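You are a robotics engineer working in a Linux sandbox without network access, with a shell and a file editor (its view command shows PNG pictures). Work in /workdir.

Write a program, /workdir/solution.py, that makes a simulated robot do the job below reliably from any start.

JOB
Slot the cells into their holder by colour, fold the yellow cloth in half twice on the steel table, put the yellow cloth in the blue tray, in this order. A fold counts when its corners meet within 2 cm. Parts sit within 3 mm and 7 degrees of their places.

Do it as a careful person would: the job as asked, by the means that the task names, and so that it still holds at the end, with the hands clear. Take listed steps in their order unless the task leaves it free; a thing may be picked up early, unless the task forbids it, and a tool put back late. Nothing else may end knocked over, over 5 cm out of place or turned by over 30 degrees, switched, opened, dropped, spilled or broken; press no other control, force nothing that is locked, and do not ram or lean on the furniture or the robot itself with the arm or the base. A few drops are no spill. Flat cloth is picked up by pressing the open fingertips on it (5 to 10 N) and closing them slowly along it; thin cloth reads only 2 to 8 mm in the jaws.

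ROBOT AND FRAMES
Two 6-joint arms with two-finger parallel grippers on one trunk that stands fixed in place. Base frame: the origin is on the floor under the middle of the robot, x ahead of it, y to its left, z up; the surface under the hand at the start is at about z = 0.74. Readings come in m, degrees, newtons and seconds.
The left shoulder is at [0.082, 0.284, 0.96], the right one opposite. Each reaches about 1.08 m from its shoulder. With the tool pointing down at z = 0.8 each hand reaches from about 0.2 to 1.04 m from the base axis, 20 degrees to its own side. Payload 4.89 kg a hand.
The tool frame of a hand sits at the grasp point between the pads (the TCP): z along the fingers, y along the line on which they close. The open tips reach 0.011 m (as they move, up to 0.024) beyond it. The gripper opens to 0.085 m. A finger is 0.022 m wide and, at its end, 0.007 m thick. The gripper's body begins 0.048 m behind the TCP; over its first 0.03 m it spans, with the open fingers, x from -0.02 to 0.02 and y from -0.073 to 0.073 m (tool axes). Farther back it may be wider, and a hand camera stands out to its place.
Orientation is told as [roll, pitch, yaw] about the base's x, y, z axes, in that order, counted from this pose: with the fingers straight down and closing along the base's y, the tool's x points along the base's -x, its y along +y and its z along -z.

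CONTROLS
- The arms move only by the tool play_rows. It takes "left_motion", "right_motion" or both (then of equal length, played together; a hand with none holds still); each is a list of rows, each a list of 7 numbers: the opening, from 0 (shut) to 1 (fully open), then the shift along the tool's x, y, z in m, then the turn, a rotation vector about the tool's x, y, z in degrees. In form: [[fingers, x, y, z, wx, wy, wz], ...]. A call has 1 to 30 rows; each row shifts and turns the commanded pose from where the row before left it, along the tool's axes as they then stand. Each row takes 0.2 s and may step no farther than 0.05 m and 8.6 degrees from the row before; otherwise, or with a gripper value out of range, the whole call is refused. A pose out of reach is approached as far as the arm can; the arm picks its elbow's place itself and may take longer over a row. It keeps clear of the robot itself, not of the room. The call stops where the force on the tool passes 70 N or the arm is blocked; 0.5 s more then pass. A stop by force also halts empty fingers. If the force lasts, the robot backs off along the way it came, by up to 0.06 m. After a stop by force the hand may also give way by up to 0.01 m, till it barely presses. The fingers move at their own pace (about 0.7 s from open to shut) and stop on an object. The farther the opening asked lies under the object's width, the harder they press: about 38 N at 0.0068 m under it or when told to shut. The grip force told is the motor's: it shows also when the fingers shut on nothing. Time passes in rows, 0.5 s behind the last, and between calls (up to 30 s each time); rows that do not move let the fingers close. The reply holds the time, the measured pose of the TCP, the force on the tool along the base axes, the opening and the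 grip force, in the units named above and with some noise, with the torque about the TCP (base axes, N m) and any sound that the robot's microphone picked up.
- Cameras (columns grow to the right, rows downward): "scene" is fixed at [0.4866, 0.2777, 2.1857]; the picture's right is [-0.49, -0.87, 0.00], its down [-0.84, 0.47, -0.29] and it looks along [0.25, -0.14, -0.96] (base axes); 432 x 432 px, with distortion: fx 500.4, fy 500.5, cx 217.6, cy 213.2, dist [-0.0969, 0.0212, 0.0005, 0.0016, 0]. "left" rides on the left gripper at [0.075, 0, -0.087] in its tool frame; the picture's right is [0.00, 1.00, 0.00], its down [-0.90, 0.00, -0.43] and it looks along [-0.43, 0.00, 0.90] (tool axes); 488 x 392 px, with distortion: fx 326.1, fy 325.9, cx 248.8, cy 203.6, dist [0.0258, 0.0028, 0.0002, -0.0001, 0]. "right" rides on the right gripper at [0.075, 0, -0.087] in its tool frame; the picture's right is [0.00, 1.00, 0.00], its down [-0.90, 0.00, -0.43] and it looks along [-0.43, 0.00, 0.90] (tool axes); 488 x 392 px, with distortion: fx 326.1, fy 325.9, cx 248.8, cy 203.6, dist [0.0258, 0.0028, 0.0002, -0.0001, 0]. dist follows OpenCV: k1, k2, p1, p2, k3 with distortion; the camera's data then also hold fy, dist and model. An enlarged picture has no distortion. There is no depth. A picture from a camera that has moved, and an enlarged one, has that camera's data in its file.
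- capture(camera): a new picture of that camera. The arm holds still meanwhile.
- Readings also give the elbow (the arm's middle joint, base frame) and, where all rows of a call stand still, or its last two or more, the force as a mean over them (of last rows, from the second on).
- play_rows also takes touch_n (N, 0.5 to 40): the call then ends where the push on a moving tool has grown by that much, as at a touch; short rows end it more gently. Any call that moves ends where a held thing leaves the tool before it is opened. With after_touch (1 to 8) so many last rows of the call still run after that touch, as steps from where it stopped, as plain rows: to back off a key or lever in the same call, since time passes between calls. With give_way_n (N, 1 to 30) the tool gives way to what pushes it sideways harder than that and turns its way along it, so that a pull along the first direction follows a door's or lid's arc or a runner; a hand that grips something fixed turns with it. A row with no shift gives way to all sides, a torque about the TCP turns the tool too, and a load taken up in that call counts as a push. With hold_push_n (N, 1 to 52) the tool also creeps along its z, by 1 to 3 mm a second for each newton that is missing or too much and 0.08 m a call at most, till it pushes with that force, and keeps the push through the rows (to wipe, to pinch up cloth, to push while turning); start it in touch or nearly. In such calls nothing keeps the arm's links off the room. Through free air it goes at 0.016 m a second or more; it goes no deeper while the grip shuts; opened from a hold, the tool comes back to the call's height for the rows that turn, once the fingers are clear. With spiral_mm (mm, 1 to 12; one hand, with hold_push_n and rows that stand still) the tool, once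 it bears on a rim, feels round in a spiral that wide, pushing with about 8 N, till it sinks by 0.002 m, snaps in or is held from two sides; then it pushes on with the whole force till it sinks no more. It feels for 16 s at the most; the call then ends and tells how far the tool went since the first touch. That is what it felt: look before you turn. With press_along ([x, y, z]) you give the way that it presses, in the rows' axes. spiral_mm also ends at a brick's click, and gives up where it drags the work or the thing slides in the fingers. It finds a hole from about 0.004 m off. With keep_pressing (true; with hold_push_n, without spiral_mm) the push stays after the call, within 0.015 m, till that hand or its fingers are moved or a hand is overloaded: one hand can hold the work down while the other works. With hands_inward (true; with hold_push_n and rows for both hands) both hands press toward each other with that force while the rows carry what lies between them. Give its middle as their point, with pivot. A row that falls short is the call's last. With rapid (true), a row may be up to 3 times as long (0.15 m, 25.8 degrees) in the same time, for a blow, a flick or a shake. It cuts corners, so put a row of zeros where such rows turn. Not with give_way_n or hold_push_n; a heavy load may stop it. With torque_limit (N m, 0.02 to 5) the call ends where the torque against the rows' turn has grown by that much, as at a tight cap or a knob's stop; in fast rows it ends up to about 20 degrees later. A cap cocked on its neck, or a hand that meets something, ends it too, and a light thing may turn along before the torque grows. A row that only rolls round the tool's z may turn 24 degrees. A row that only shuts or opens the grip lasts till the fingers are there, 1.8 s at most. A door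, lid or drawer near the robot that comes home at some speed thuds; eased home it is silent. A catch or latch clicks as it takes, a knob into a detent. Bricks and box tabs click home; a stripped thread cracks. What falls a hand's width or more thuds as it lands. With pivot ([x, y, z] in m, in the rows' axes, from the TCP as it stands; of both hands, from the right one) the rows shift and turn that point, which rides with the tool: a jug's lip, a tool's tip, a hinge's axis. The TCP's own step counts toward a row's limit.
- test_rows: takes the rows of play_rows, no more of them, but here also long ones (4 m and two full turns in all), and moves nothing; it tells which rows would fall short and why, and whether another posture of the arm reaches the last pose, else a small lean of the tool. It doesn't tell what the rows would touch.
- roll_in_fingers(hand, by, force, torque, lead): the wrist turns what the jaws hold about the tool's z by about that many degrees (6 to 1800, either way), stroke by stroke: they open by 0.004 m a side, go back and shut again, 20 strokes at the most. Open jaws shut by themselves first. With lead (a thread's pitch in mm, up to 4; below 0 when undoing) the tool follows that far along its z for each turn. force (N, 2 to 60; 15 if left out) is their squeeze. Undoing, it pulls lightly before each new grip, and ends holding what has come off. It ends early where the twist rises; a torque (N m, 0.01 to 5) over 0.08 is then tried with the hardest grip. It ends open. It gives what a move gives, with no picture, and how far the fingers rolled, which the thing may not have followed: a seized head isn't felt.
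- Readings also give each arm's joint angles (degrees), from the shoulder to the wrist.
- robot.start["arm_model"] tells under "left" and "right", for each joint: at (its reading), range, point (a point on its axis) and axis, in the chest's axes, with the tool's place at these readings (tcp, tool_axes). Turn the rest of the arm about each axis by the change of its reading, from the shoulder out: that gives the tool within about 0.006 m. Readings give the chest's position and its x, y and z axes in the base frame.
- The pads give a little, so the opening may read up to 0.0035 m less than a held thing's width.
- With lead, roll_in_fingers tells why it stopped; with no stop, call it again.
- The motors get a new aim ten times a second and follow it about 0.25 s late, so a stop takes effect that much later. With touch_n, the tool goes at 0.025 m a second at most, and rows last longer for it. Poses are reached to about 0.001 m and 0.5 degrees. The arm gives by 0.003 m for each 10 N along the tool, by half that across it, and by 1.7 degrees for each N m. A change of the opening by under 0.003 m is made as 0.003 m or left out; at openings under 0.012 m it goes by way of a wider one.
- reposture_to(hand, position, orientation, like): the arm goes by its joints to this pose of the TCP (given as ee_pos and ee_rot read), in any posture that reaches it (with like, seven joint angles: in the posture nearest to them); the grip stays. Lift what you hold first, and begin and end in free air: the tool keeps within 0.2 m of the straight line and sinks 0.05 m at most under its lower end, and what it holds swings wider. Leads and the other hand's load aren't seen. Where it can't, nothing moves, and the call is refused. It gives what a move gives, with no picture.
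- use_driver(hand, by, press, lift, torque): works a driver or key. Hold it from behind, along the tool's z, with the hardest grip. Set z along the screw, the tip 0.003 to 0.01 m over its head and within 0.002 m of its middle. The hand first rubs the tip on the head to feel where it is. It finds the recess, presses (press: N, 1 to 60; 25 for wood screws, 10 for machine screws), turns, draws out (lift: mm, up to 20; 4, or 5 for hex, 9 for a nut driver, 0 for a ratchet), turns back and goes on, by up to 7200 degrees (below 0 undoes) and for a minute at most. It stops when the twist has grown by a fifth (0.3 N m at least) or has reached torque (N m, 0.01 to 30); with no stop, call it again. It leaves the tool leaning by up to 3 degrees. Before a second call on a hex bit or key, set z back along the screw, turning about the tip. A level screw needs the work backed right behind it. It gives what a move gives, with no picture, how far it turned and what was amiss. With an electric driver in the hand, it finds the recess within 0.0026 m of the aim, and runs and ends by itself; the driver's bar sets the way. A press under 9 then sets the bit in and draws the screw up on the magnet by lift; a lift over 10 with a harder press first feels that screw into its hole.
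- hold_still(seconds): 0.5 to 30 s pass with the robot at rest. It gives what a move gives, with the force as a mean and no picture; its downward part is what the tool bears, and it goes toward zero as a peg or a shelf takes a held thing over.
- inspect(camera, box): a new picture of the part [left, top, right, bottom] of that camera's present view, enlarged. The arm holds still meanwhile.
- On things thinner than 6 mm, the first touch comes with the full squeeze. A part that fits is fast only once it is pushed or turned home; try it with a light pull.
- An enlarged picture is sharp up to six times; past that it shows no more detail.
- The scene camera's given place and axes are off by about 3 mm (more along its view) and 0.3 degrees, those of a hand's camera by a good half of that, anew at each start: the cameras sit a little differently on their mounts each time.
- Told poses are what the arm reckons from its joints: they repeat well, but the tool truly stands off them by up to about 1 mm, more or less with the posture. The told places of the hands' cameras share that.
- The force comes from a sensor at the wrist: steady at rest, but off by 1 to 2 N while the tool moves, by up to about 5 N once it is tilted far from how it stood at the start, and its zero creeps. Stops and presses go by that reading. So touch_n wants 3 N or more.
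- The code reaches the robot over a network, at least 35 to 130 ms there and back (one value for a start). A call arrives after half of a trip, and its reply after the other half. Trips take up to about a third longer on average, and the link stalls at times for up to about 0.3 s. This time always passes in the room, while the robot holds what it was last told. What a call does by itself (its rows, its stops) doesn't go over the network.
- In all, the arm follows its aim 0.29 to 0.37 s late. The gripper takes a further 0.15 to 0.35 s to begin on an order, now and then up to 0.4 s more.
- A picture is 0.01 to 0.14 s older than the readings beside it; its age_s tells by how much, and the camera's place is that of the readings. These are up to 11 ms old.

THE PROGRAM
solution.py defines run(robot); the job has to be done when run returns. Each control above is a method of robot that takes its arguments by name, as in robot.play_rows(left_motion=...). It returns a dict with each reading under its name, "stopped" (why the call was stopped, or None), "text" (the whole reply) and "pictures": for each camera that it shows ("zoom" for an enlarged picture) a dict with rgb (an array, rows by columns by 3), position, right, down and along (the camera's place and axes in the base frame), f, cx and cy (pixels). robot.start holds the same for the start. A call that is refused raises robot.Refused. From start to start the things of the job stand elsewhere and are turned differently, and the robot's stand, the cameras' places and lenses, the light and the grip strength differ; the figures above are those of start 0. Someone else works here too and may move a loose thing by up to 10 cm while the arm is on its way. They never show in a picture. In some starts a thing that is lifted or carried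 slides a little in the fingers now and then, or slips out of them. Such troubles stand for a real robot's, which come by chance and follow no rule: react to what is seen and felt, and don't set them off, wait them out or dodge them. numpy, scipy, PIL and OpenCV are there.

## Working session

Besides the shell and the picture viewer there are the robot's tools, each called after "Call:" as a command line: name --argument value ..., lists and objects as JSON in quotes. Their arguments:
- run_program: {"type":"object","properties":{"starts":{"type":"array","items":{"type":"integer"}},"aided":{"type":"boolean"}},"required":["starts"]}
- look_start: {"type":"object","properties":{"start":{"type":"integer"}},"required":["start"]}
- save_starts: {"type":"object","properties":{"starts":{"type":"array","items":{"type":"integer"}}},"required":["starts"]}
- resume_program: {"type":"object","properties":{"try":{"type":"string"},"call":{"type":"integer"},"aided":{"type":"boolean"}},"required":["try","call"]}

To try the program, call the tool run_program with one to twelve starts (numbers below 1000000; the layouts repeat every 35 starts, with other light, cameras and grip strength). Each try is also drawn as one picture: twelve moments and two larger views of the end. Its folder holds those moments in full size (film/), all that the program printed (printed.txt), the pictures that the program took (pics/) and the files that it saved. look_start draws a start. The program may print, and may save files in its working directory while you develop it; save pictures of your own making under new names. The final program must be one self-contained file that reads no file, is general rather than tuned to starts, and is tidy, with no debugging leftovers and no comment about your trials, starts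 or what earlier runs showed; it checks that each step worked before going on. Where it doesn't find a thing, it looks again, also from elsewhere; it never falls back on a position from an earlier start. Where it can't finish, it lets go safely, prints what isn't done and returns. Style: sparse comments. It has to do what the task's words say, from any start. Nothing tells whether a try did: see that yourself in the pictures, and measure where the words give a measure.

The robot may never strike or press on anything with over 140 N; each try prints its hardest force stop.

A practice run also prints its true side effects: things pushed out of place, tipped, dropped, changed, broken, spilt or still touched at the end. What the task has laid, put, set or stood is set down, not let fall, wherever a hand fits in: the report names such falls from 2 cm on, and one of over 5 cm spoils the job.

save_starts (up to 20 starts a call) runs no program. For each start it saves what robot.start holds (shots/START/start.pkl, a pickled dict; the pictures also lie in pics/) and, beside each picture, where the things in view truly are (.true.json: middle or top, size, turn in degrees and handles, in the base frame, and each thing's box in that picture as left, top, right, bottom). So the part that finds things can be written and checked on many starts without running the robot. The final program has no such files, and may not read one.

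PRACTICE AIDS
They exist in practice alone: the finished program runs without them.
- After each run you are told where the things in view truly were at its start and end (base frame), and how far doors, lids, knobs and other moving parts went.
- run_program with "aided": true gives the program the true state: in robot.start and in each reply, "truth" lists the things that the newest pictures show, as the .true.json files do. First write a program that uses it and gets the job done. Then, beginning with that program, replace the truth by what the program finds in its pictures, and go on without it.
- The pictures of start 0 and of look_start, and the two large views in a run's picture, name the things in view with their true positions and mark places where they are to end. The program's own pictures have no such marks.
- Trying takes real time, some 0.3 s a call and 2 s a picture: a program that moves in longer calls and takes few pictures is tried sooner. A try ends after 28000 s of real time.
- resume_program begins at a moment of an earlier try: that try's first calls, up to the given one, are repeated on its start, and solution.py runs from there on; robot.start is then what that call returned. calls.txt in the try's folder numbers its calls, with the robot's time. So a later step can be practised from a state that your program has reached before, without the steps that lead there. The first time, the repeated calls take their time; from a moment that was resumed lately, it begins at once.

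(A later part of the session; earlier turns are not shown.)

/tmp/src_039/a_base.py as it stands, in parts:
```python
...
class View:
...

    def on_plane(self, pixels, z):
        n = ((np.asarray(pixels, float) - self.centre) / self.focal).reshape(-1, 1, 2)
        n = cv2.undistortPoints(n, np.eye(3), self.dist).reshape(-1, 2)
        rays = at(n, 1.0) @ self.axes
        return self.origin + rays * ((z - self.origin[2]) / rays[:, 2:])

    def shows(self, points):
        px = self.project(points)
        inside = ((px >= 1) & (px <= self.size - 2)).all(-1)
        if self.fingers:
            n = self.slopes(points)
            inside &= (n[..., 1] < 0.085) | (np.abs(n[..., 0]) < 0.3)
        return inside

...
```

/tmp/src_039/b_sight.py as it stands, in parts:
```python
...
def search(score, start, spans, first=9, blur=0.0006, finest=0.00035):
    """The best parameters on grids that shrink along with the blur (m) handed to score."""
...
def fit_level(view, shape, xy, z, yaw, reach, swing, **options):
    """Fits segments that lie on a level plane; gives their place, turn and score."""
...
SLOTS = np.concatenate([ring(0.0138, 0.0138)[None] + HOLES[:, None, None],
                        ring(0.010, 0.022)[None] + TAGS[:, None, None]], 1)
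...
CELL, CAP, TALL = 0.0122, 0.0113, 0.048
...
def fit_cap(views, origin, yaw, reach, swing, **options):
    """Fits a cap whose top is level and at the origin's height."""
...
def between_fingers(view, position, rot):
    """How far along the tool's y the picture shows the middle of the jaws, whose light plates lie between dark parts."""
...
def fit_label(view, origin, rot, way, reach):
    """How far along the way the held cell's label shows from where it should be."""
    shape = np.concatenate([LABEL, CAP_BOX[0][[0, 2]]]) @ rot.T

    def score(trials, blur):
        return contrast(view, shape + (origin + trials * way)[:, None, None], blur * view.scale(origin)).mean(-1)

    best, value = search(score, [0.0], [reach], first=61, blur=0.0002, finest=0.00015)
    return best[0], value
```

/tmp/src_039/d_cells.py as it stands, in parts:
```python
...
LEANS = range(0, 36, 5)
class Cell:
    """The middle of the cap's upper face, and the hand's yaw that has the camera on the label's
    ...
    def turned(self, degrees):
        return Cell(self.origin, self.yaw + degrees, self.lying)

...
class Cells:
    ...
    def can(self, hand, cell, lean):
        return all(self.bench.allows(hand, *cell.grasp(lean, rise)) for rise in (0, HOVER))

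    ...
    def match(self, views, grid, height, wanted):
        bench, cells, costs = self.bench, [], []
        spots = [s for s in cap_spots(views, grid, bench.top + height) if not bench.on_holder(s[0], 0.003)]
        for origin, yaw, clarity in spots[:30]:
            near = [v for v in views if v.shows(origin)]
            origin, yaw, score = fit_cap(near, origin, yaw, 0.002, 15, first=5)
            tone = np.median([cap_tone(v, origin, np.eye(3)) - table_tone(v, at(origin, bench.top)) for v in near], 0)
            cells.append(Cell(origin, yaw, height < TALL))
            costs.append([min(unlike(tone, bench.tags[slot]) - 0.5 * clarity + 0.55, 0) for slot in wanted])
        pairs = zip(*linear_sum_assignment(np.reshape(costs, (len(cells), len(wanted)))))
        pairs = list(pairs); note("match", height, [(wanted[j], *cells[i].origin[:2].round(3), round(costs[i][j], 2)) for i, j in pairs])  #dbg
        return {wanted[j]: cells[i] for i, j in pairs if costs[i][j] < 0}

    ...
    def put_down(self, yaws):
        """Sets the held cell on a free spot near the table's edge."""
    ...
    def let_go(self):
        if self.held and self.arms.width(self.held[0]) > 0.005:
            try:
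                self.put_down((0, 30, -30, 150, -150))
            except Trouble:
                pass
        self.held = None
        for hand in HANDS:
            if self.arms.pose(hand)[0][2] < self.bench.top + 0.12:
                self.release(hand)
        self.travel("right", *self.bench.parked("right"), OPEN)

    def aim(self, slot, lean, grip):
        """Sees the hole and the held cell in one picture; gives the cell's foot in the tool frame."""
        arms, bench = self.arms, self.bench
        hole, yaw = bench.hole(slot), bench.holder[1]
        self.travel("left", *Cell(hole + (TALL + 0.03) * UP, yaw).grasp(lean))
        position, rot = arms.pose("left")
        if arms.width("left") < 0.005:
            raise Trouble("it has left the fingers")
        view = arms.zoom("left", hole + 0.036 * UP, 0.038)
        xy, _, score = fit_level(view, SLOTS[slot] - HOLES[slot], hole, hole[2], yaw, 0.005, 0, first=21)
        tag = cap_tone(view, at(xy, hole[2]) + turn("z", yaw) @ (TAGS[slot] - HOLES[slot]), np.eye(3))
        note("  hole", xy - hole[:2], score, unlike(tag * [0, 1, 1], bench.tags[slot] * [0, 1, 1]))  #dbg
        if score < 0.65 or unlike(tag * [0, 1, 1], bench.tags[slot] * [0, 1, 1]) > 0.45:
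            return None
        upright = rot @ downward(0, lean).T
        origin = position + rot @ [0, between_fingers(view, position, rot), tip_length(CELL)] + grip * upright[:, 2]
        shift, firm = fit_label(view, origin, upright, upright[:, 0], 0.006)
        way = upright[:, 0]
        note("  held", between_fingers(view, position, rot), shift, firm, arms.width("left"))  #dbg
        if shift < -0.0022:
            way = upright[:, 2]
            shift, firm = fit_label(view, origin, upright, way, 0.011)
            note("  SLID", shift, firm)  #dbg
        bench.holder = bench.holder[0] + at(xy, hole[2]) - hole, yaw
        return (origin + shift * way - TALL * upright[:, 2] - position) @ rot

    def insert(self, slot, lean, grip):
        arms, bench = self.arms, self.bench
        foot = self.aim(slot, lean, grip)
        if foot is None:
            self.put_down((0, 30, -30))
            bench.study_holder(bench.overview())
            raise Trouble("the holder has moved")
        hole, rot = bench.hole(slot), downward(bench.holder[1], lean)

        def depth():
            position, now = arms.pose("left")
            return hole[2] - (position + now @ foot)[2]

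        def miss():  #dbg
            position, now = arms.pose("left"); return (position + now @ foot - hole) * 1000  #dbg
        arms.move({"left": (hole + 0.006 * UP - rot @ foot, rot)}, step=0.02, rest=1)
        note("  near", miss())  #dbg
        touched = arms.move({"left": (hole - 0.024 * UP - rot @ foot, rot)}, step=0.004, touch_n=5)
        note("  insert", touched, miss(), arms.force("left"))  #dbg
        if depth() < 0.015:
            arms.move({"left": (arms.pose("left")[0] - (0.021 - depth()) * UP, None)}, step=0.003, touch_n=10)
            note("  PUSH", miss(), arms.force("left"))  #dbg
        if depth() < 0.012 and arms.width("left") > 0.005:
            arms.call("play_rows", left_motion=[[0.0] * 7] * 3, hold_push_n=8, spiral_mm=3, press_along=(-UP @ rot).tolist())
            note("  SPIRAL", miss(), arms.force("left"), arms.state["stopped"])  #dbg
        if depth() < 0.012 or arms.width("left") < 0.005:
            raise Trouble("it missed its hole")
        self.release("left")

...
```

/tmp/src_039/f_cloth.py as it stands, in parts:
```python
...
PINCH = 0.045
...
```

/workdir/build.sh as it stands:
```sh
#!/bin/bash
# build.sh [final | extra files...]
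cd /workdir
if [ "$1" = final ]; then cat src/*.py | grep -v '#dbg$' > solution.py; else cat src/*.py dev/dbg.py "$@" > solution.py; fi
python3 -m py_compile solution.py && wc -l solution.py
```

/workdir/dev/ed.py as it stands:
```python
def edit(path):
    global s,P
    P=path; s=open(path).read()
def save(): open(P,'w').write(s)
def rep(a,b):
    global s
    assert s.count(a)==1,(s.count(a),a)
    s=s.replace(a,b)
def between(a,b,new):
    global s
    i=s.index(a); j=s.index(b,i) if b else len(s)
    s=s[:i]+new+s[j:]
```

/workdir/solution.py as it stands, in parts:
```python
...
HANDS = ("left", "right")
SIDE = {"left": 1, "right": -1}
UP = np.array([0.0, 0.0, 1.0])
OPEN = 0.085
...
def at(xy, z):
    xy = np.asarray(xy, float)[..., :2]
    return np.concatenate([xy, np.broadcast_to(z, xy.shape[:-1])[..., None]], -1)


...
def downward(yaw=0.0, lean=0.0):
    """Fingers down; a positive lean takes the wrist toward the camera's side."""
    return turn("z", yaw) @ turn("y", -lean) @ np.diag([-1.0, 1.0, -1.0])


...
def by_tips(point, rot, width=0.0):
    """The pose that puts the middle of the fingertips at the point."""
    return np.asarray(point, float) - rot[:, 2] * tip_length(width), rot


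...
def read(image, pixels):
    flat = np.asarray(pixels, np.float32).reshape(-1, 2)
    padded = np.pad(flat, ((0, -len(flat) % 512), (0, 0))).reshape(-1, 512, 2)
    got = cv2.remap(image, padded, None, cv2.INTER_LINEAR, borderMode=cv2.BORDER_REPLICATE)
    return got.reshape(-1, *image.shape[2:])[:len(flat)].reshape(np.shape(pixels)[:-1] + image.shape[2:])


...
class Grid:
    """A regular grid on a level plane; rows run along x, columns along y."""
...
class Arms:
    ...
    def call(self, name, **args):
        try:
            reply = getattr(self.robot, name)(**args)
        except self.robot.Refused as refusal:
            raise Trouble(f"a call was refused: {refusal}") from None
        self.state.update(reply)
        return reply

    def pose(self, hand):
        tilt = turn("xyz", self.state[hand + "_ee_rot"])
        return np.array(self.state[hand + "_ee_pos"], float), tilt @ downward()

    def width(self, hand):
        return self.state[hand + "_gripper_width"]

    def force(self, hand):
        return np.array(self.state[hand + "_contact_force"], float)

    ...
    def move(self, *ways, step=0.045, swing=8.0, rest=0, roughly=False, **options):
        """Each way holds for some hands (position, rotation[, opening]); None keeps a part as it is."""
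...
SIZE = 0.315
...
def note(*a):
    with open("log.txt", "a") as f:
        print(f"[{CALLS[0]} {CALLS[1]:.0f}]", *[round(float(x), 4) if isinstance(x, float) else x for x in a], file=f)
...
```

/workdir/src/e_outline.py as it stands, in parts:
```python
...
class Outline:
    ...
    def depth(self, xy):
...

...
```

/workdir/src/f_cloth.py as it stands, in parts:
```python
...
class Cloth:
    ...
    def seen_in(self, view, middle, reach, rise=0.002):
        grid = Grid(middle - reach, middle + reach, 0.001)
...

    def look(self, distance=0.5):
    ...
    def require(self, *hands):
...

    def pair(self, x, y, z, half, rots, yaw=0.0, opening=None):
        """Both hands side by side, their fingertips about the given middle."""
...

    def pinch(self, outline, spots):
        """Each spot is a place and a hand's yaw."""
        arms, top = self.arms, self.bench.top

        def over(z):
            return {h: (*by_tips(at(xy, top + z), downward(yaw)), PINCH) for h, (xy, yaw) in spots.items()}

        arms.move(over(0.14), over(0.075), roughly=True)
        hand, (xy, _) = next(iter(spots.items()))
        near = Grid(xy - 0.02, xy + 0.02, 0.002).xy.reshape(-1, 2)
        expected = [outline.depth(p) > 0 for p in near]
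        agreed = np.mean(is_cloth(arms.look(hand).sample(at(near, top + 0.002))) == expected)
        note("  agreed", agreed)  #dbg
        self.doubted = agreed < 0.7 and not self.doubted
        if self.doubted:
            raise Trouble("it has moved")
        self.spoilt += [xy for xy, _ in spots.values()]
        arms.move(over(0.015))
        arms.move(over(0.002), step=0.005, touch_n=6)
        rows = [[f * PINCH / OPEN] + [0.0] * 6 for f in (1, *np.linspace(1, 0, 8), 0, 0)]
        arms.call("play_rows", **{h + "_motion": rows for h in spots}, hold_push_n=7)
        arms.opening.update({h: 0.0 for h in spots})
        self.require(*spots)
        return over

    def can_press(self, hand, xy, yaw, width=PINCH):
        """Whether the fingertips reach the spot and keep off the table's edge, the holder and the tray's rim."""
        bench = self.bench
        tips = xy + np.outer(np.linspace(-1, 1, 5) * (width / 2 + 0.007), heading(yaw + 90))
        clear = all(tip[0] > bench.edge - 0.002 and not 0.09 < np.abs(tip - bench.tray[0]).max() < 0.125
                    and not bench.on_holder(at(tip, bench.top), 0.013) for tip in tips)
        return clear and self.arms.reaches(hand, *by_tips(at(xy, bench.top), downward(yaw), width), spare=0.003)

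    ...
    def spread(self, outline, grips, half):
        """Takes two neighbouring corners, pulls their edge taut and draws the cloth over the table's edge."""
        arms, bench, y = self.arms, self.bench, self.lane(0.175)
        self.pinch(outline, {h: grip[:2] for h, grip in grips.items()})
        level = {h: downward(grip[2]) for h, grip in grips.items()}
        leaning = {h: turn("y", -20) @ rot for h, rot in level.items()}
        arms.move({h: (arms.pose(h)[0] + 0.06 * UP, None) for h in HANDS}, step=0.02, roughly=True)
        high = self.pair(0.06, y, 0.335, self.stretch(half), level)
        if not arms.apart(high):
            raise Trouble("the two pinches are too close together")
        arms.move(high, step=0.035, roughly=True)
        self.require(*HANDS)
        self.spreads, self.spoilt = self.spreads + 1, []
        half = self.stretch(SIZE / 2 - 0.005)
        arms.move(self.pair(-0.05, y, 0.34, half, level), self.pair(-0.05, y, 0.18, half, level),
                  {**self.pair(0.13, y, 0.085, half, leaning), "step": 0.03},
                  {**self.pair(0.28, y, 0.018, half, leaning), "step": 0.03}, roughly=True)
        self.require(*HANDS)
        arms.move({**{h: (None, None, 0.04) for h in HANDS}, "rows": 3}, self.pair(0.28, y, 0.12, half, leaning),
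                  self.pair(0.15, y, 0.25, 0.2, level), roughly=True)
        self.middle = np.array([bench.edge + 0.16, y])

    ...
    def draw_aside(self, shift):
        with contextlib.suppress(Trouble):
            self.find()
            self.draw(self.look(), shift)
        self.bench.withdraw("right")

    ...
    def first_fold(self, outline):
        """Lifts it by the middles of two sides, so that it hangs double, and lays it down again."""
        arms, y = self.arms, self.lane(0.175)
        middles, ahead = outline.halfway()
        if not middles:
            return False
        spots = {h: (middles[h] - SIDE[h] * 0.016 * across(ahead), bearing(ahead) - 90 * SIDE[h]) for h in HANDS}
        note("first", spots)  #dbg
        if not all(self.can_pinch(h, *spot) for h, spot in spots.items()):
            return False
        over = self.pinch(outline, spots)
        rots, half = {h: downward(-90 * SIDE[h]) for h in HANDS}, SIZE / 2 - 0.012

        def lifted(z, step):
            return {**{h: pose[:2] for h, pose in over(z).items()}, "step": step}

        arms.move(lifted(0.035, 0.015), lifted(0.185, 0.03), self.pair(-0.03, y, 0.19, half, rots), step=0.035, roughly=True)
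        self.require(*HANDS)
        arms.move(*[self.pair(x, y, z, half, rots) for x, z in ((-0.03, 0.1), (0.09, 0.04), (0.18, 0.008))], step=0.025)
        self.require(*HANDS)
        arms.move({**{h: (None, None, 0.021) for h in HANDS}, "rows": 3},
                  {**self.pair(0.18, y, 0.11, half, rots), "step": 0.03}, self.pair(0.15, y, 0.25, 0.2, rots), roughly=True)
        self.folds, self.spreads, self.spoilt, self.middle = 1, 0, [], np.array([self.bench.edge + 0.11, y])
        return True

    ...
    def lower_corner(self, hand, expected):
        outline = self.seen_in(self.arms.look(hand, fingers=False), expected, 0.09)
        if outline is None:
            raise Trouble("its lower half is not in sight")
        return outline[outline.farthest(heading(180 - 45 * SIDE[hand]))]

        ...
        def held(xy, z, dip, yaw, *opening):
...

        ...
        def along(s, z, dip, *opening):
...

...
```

View /workdir/view/a.png

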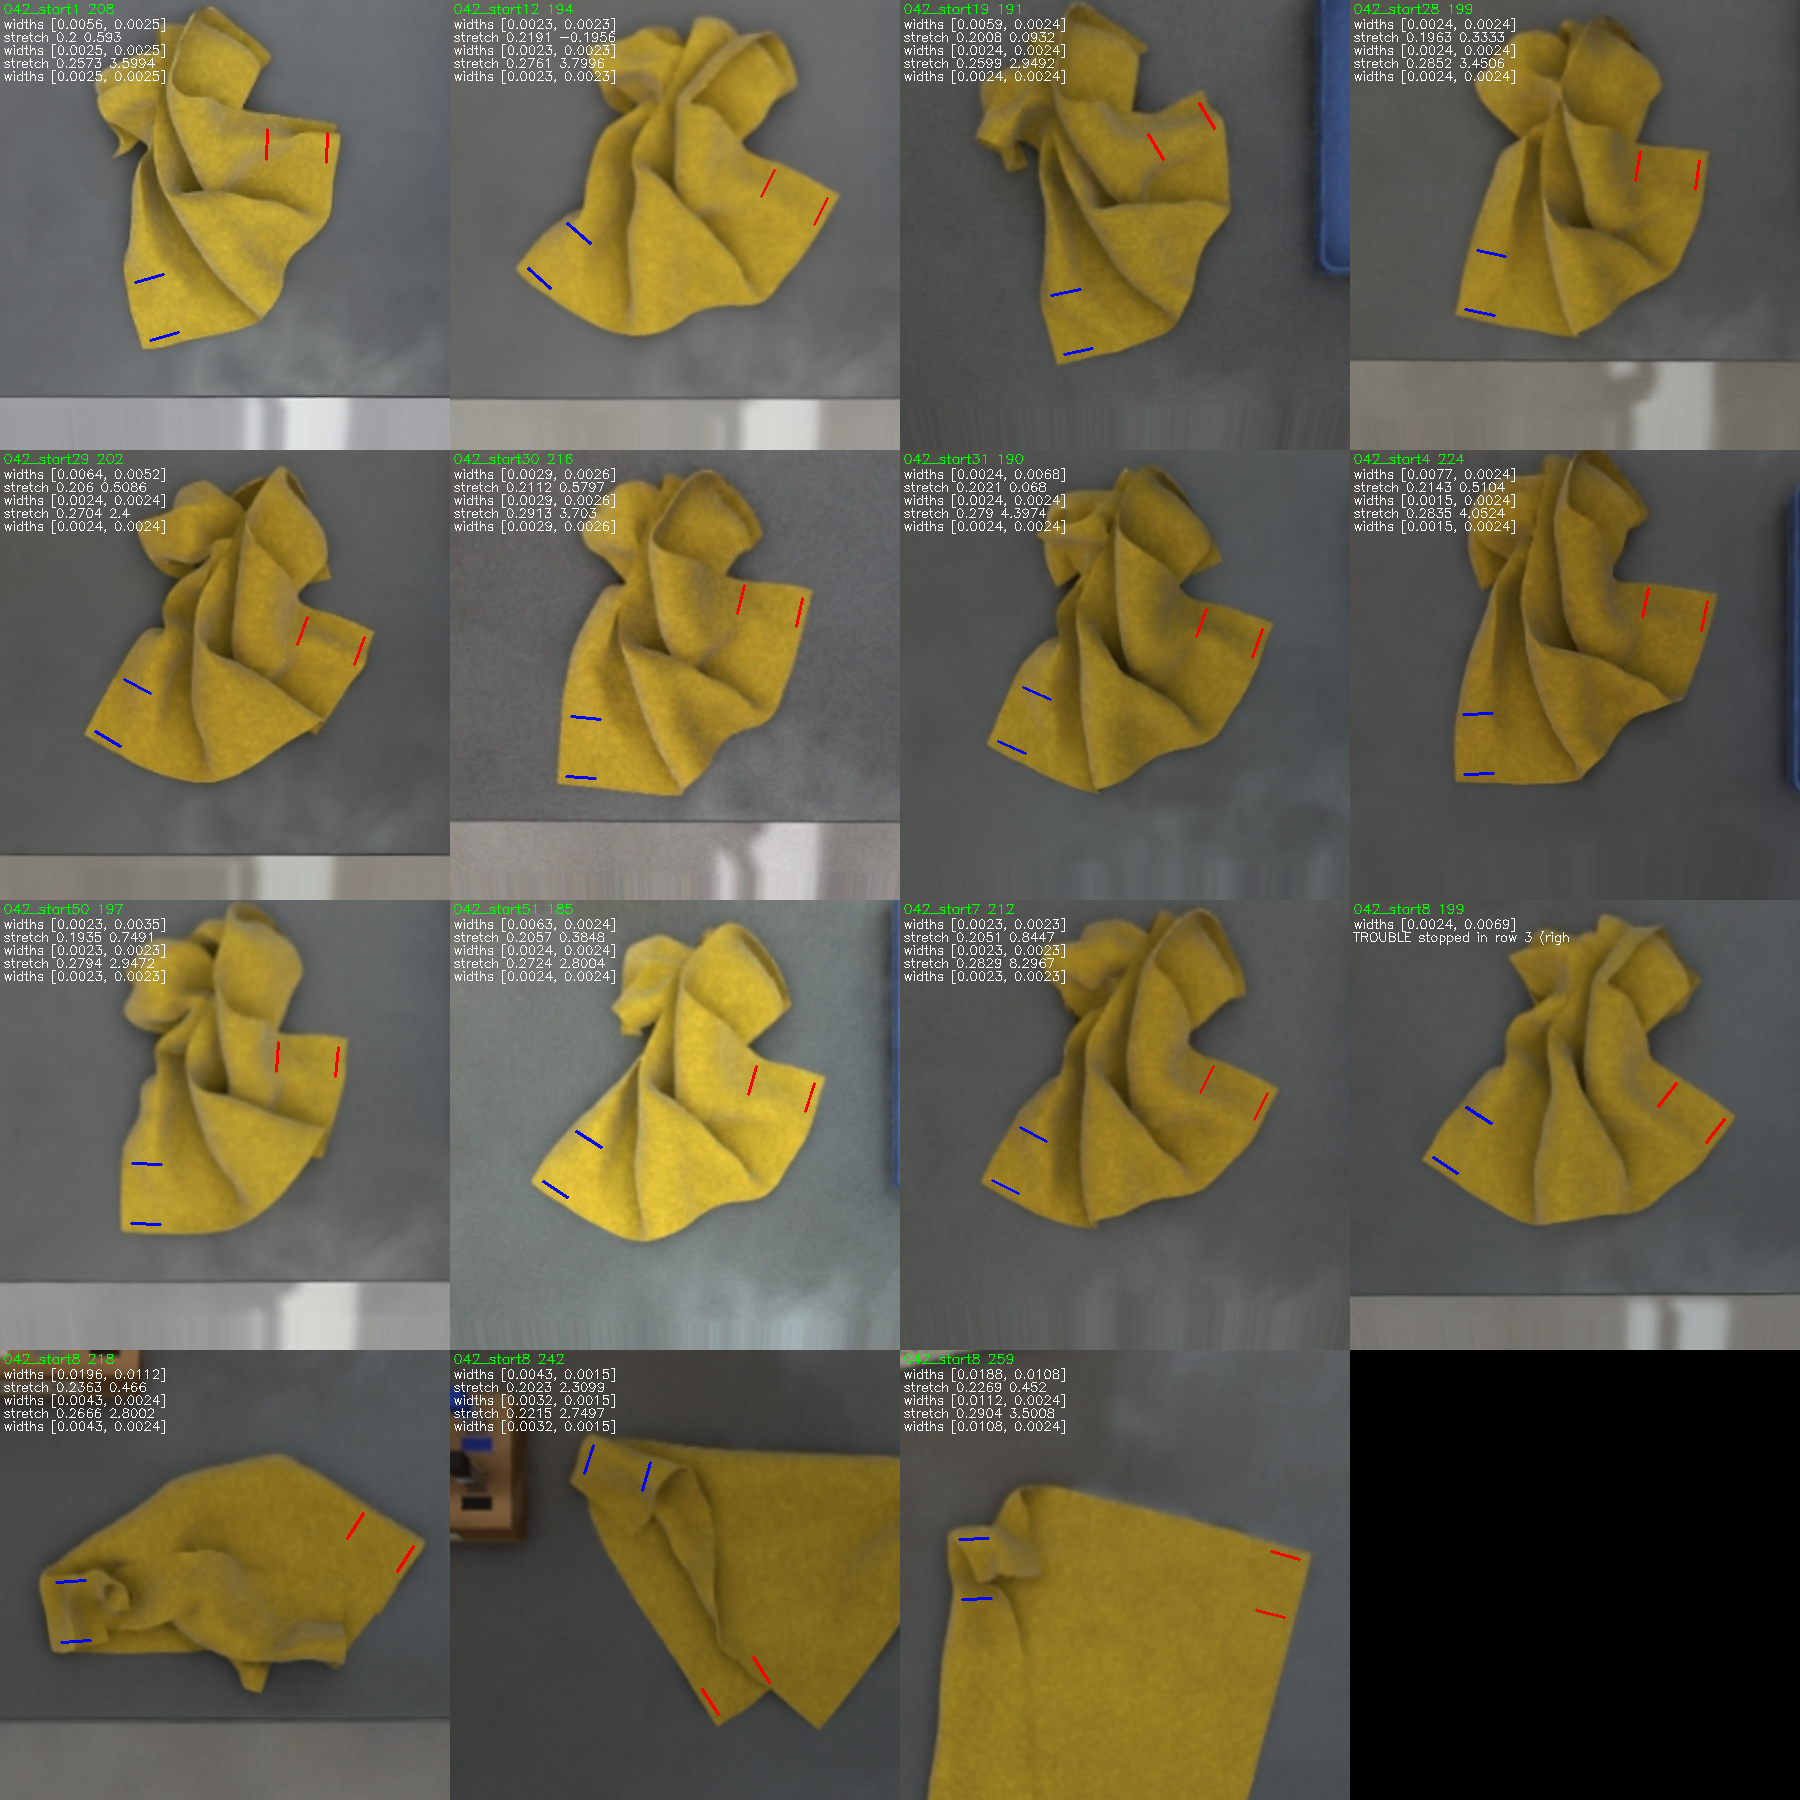

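```bash
cd /workdir && python3 - <<'EOF'
exec(open('dev/ed.py').read())
edit('src/f_cloth.py')
between('''    def pinch(self, outline, spots):''','''        hand, (xy, _) = next''','''    def over(self, spots, z, *opening):
        return {h: by_tips(at(xy, self.bench.top + z), downward(yaw)) + opening for h, (xy, yaw) in spots.items()}

    def pinch(self, outline, spots):
        """Each spot is a place and a hand's yaw; a short lift shows whether the pinches hold."""
        arms, top = self.arms, self.bench.top
        arms.move(self.over(spots, 0.14, PINCH), self.over(spots, 0.075), roughly=True)
''')
between('''        arms.move(over(0.015))''','''    def can_press''','''        arms.move(self.over(spots, 0.015))
        arms.move(self.over(spots, 0.002), step=0.005, touch_n=6)
        rows = [[f * PINCH / OPEN] + [0.0] * 6 for f in (1, *np.linspace(1, 0, 8), 0, 0)]
        arms.call("play_rows", **{h + "_motion": rows for h in spots}, hold_push_n=7)
        arms.opening.update({h: 0.0 for h in spots})
        self.require(*spots)
        try:
            arms.move({**self.over(spots, 0.008), "step": 0.003}, self.over(spots, 0.05), step=0.015, roughly=True)
            self.require(*spots)
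        except Trouble:
            arms.move(self.over(spots, 0.006), step=0.015)
            raise

''')
rep('''        arms.move({h: (arms.pose(h)[0] + 0.06 * UP, None) for h in HANDS}, step=0.02, roughly=True)
''','')
between('''        over = self.pinch(outline, spots)''','''        self.require(*HANDS)
        arms.move(*[self.pair(x, y, z, half, rots)''','''        self.pinch(outline, spots)
        rots, half = {h: downward(-90 * SIDE[h]) for h in HANDS}, SIZE / 2 - 0.012
        arms.move(self.over(spots, 0.185), self.pair(-0.03, y, 0.19, half, rots), step=0.03, roughly=True)
''')
save()

edit('src/d_cells.py')
rep('''            origin, yaw, score = fit_cap(near, origin, yaw, 0.002, 15, first=5)''','''            origin, yaw, _ = fit_cap(near, origin, yaw, 0.002, 15, first=5)''')
rep('''        shift, firm = fit_label(view, origin, upright, upright[:, 0], 0.006)
        way = upright[:, 0]
        note("  held", between_fingers(view, position, rot), shift, firm, arms.width("left"))  #dbg
        if shift < -0.0022:
            way = upright[:, 2]
            shift, firm = fit_label(view, origin, upright, way, 0.011)
            note("  SLID", shift, firm)  #dbg
''','''        way = upright[:, 0]
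        shift = fit_label(view, origin, upright, way, 0.006)
        note("  held", between_fingers(view, position, rot), shift, 0, arms.width("left"))  #dbg
        if shift < -0.0022:  # it has slid down between the fingers
            way = upright[:, 2]
            shift = fit_label(view, origin, upright, way, 0.011)
            note("  SLID", shift)  #dbg
''')
rep('''        touched = arms.move({"left": (hole - 0.024 * UP - rot @ foot, rot)}, step=0.004, touch_n=5)
        note("  insert", touched, miss(), arms.force("left"))  #dbg''','''        arms.move({"left": (hole - 0.024 * UP - rot @ foot, rot)}, step=0.004, touch_n=5)
        note("  insert", bool(arms.state["stopped"]), miss(), arms.force("left"))  #dbg''')
rep('''            try:
                self.put_down((0, 30, -30, 150, -150))
            except Trouble:
                pass
''','''            with contextlib.suppress(Trouble):
                self.put_down((0, 30, -30, 150, -150))
''')
save()
edit('src/b_sight.py')
rep('''    best, value = search(score, [0.0], [reach], first=61, blur=0.0002, finest=0.00015)
    return best[0], value''','''    return search(score, [0.0], [reach], first=61, blur=0.0002, finest=0.00015)[0][0]''')
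save()
EOF
cat > dev/lint.py <<'EOF'
import ast,sys,builtins
src=open('solution.py').read(); t=ast.parse(src)
for f in ast.walk(t):
    if isinstance(f,ast.FunctionDef):
        st={n.id for n in ast.walk(f) if isinstance(n,ast.Name) and isinstance(n.ctx,ast.Store)}|{a.arg for a in f.args.args}
        ld={n.id for n in ast.walk(f) if isinstance(n,ast.Name) and isinstance(n.ctx,ast.Load)}
        u=st-ld-{'_','self'}
        if u: print('unused in',f.name,u)
names=[n.name for n in ast.walk(t) if isinstance(n,(ast.FunctionDef,ast.ClassDef))]+[x.id for n in t.body if isinstance(n,ast.Assign) for tg in n.targets for x in ast.walk(tg) if isinstance(x,ast.Name)]
used={n.id for n in ast.walk(t) if isinstance(n,ast.Name) and isinstance(n.ctx,ast.Load)}|{n.attr for n in ast.walk(t) if isinstance(n,ast.Attribute) and isinstance(n.ctx,ast.Load)}
print('never used',[n for n in names if n not in used and not n.startswith('__')])
stored={n.id for n in ast.walk(t) if isinstance(n,ast.Name) and isinstance(n.ctx,ast.Store)}|set(names)|{a.arg for a in ast.walk(t) if isinstance(a,ast.arg)}|{(a.asname or a.name) for a in ast.walk(t) if isinstance(a,ast.alias)}|{h.name for h in ast.walk(t) if isinstance(h,ast.ExceptHandler)}
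print('undefined',{n.id for n in ast.walk(t) if isinstance(n,ast.Name)}-stored-set(dir(builtins)))
print('attrs never read',{n.attr for n in ast.walk(t) if isinstance(n,ast.Attribute) and isinstance(n.ctx,ast.Store)}-used)
print('longest',max(map(len,src.splitlines())),sum(len(l)>120 for l in src.splitlines()))
EOF
./build.sh final; python3 dev/lint.py; cat dev/ins.py | head -20
```

```text
1466 solution.py
never used ['on_plane']
undefined set()
attrs never read set()
longest 134 18
import sys,glob,re,numpy as np
rows=[]
for run in sys.argv[1:]:
  for d in sorted(glob.glob(f'runs/{run}_*')):
    cur={}
    for l in open(d+'/log.txt'):
        w=l.split()
        if len(w)<3: continue
        k=w[2]; nums=[float(x) for x in re.findall(r'-?\d+\.?\d*(?:e-?\d+)?',l.split(']',1)[1])]
        if k=='slot': cur=dict(run=d[5:],slot=int(nums[0]),lean=nums[5] if len(nums)>6 else None,ev='')
        if k=='hole': cur['hole']=nums
        if k=='held': cur['held']=nums
        if k=='SLID': cur['ev']+=' SLID%s'%nums
        if k=='near': cur['near']=nums
        if k=='insert': cur['ins']=nums; rows.append(cur)
        if k in('PUSH','SPIRAL'): cur['ev']+=f' {k}{np.round(nums[:3],1)}'
for r in rows:
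    if r['ev']: print(r['run'],r['slot'],r['lean'],'held',r['held'][:3],'ins',np.round(r['ins'],1),r['ev'])
for lean in sorted({r['lean'] for r in rows}):
    R=[r for r in rows if r['lean']==lean]; ok=np.array([r['ins'][:3] for r in R if not r['ev']])
```

```bash
cd /workdir && python3 - <<'EOF'
exec(open('dev/ed.py').read())
edit('src/a_base.py')
between('    def on_plane','    def shows','')
save()
EOF
./build.sh final; awk 'length>120{print FILENAME": "FNR": "$0}' src/*.py | grep -v '#dbg$'
```

```text
1460 solution.py
src/b_sight.py: 235:     """How far along the tool's y the picture shows the middle of the jaws, whose light plates lie between dark parts."""
src/c_bench.py: 68:         arms.move({"right": ([self.edge - 0.035, y, z + 0.1], downward(), 0.0)}, {"right": ([self.edge - 0.035, y, z + 0.025], None)})
src/c_bench.py: 81:             xy, yaw, score = fit_level(view, SLOTS.reshape(-1, 2, 3), xy, z, yaw, 0.014, 6, first=(21, 21, 7), blur=0.001)
src/d_cells.py: 81:         grips = [(hand, k, lean) for hand in HANDS for lean in LEANS for k in turns if self.can(hand, cell.turned(k), lean)]
src/d_cells.py: 205:         spots = Grid((bench.edge + 0.05, y - 0.08), (bench.edge + (0.07 if lean < 0 else 0.12), y + 0.2), 0.01).xy.reshape(-1, 2)
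src/d_cells.py: 208:         choices = (Cell(at(spot, bench.top + (CELL if lying else TALL)), yaw, lying) for spot in spots[order] for yaw in yaws)
src/d_cells.py: 284:             arms.call("play_rows", left_motion=[[0.0] * 7] * 3, hold_push_n=8, spiral_mm=3, press_along=(-UP @ rot).tolist())
src/e_outline.py: 95:         if abs(length - SIZE) > 0.012 or not square or max(line[2] for line in lines) > 0.005 or self.area < 0.72 * SIZE ** 2:
src/e_outline.py: 98:         middles = [p + way * (SIZE / 2 + (start - p) @ ahead) / (way @ ahead) for (p, way, _), start in zip(lines[1:], starts)]
src/f_cloth.py: 193:             if outline.depth(xy) > 0.02 and self.can_press(hand, xy, yaw, OPEN) and self.can_press(hand, end, yaw + angle, OPEN):
src/f_cloth.py: 261:                   {**self.pair(0.18, y, 0.11, half, rots), "step": 0.03}, self.pair(0.15, y, 0.25, 0.2, rots), roughly=True)
src/f_cloth.py: 273:         arms.move({hand: (at(end, arms.pose(hand)[0][2]), downward(yaw + angle * 1.02))}, step=0.015, swing=5, hold_push_n=4)
src/f_cloth.py: 310:             if abs(off.mean()) < 0.005 and np.abs(off).max() < 0.009 and abs(ends[:, 1].mean() - y) < 0.025 and abs(yaw) < 3:
src/f_cloth.py: 337:             corners = np.array([self.lower_corner(h, np.array([bench.edge + 0.04, y + SIDE[h] * width / 2])) for h in HANDS])
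src/f_cloth.py: 350:                   {h: ([bench.edge, y + SIDE[h] * 0.2, bench.top + 0.21], downward(-90 * SIDE[h]), OPEN) for h in HANDS})
src/f_cloth.py: 371:         arms.move(*[held([bench.edge + x, y], z, dip, 0) for x, z, dip in ((0.01, 0.05, 45), (0.04, 0.13, 70), (0.06, 0.18, 90))],
src/f_cloth.py: 381:         arms.move(along(0.2, 0.12, 75), along(0.1, 0.08, 75), along(0, 0.05, 70), along(end, 0.02, 70), step=0.02, roughly=True)
src/f_cloth.py: 385:         arms.move({**along(end, 0.07, 70), "step": 0.015}, {"right": (at(middle - [0.08, 0], bench.top + 0.22), downward(), OPEN)},
```

```bash
cd /workdir && python3 - <<'EOF'
exec(open('dev/ed.py').read())
edit('src/b_sight.py')
rep('''"""How far along the tool's y the picture shows the middle of the jaws, whose light plates lie between dark parts."""''','''"""How far along the tool's y the middle of the jaws shows, by the edges of their light plates."""''')
save()
edit('src/c_bench.py')
rep('''        arms.move({"right": ([self.edge - 0.035, y, z + 0.1], downward(), 0.0)}, {"right": ([self.edge - 0.035, y, z + 0.025], None)})''',
'''        arms.move(*[{"right": ([self.edge - 0.035, y, z + rise], downward(), 0.0)} for rise in (0.1, 0.025)])''')
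rep('''            xy, yaw, score = fit_level(view, SLOTS.reshape(-1, 2, 3), xy, z, yaw, 0.014, 6, first=(21, 21, 7), blur=0.001)''',
'''            xy, yaw, score = fit_level(view, np.vstack(SLOTS), xy, z, yaw, 0.014, 6, first=(21, 21, 7), blur=0.001)''')
save()
edit('src/d_cells.py')
rep('''        grips = [(hand, k, lean) for hand in HANDS for lean in LEANS for k in turns if self.can(hand, cell.turned(k), lean)]''',
'''        grips = [(h, k, lean) for h in HANDS for lean in LEANS for k in turns if self.can(h, cell.turned(k), lean)]''')
rep('''        spots = Grid((bench.edge + 0.05, y - 0.08), (bench.edge + (0.07 if lean < 0 else 0.12), y + 0.2), 0.01).xy.reshape(-1, 2)''',
'''        farthest = bench.edge + (0.07 if lean < 0 else 0.12)
        spots = Grid((bench.edge + 0.05, y - 0.08), (farthest, y + 0.2), 0.01).xy.reshape(-1, 2)''')
rep('''        choices = (Cell(at(spot, bench.top + (CELL if lying else TALL)), yaw, lying) for spot in spots[order] for yaw in yaws)''',
'''        choices = (Cell(p, yaw, lying) for p in at(spots[order], bench.top + (CELL if lying else TALL)) for yaw in yaws)''')
rep('''            arms.call("play_rows", left_motion=[[0.0] * 7] * 3, hold_push_n=8, spiral_mm=3, press_along=(-UP @ rot).tolist())''',
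'''            arms.call("play_rows", left_motion=[[0.0] * 7] * 3, hold_push_n=8, spiral_mm=3,
                      press_along=(-UP @ rot).tolist())''')
save()
edit('src/e_outline.py')
rep('''        if abs(length - SIZE) > 0.012 or not square or max(line[2] for line in lines) > 0.005 or self.area < 0.72 * SIZE ** 2:''',
'''        straight = all(line[2] < 0.005 for line in lines)
        if abs(length - SIZE) > 0.012 or not (square and straight) or self.area < 0.72 * SIZE ** 2:''')
rep('''        middles = [p + way * (SIZE / 2 + (start - p) @ ahead) / (way @ ahead) for (p, way, _), start in zip(lines[1:], starts)]''',
'''        middles = [p + way * (SIZE / 2 + (start - p) @ ahead) / (way @ ahead)
                   for (p, way, _), start in zip(lines[1:], starts)]''')
save()
edit('src/f_cloth.py')
rep('''            if outline.depth(xy) > 0.02 and self.can_press(hand, xy, yaw, OPEN) and self.can_press(hand, end, yaw + angle, OPEN):''',
'''            free = self.can_press(hand, xy, yaw, OPEN) and self.can_press(hand, end, yaw + angle, OPEN)
            if free and outline.depth(xy) > 0.02:''')
rep('''        arms.move({**{h: (None, None, 0.021) for h in HANDS}, "rows": 3},
                  {**self.pair(0.18, y, 0.11, half, rots), "step": 0.03}, self.pair(0.15, y, 0.25, 0.2, rots), roughly=True)''',
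'''        arms.move({**{h: (None, None, 0.021) for h in HANDS}, "rows": 3},
                  {**self.pair(0.18, y, 0.11, half, rots), "step": 0.03},
                  self.pair(0.15, y, 0.25, 0.2, rots), roughly=True)''')
rep('''        arms.move({hand: (at(end, arms.pose(hand)[0][2]), downward(yaw + angle * 1.02))}, step=0.015, swing=5, hold_push_n=4)''',
'''        arms.move({hand: (at(end, arms.pose(hand)[0][2]), downward(yaw + angle * 1.02))},
                  step=0.015, swing=5, hold_push_n=4)''')
rep('''            if abs(off.mean()) < 0.005 and np.abs(off).max() < 0.009 and abs(ends[:, 1].mean() - y) < 0.025 and abs(yaw) < 3:''',
'''            in_lane = abs(ends[:, 1].mean() - y) < 0.025 and abs(yaw) < 3
            if in_lane and abs(off.mean()) < 0.005 and np.abs(off).max() < 0.009:''')
rep('''            corners = np.array([self.lower_corner(h, np.array([bench.edge + 0.04, y + SIDE[h] * width / 2])) for h in HANDS])''',
'''            corners = np.array([self.lower_corner(h, [bench.edge + 0.04, y + SIDE[h] * width / 2]) for h in HANDS])''')
rep('''self.seen_in(self.arms.look(hand, fingers=False), expected, 0.09)''','''self.seen_in(self.arms.look(hand, fingers=False), np.array(expected), 0.09)''')
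rep('''                  {h: ([bench.edge, y + SIDE[h] * 0.2, bench.top + 0.21], downward(-90 * SIDE[h]), OPEN) for h in HANDS})''',
'''                  {h: ([bench.edge, y + s * 0.2, bench.top + 0.21], downward(-90 * s), OPEN) for h, s in SIDE.items()})''')
rep('''        arms.move(*[held([bench.edge + x, y], z, dip, 0) for x, z, dip in ((0.01, 0.05, 45), (0.04, 0.13, 70), (0.06, 0.18, 90))],
                  step=0.025)''','''        rise = (0.01, 0.05, 45), (0.04, 0.13, 70), (0.06, 0.18, 90)
        arms.move(*[held([bench.edge + ahead, y], z, dip, 0) for ahead, z, dip in rise], step=0.025)''')
rep('''        arms.move(along(0.2, 0.12, 75), along(0.1, 0.08, 75), along(0, 0.05, 70), along(end, 0.02, 70), step=0.02, roughly=True)''',
'''        arms.move(along(0.2, 0.12, 75), along(0.1, 0.08, 75), along(0, 0.05, 70), along(end, 0.02, 70),
                  step=0.02, roughly=True)''')
rep('''        arms.move({**along(end, 0.07, 70), "step": 0.015}, {"right": (at(middle - [0.08, 0], bench.top + 0.22), downward(), OPEN)},
                  roughly=True)''','''        arms.move({**along(end, 0.07, 70), "step": 0.015},
                  {"right": (at(middle - [0.08, 0], bench.top + 0.22), downward(), OPEN)}, roughly=True)''')
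save()
EOF
./build.sh final; python3 dev/lint.py; cp solution.py /tmp/final_v1.py
cat > dev/judge.py <<'EOF'
# paste-free check: reads the reply text saved by hand is not available, so this only lists printed.txt
import sys,glob
for d in sorted(glob.glob(f'runs/{sys.argv[1]}_*')): print(d,open(d+'/printed.txt').read().strip().replace('\n',' | '))
EOF
ls runs/042_start8; python3 -c "
import random
random.seed(5)
print([35*random.randrange(100,28000)+k for k in (9,10,11,13,14,17,18,21,22,23,24,27)])"
```

```text
1469 solution.py
never used []
undefined set()
attrs never read set()
longest 120 0
calls.txt
film
film.png
log.txt
pics
printed.txt
solution.py
[717894, 296460, 854221, 414693, 915474, 795357, 968608, 852061, 751297, 611403, 36774, 967287]
```

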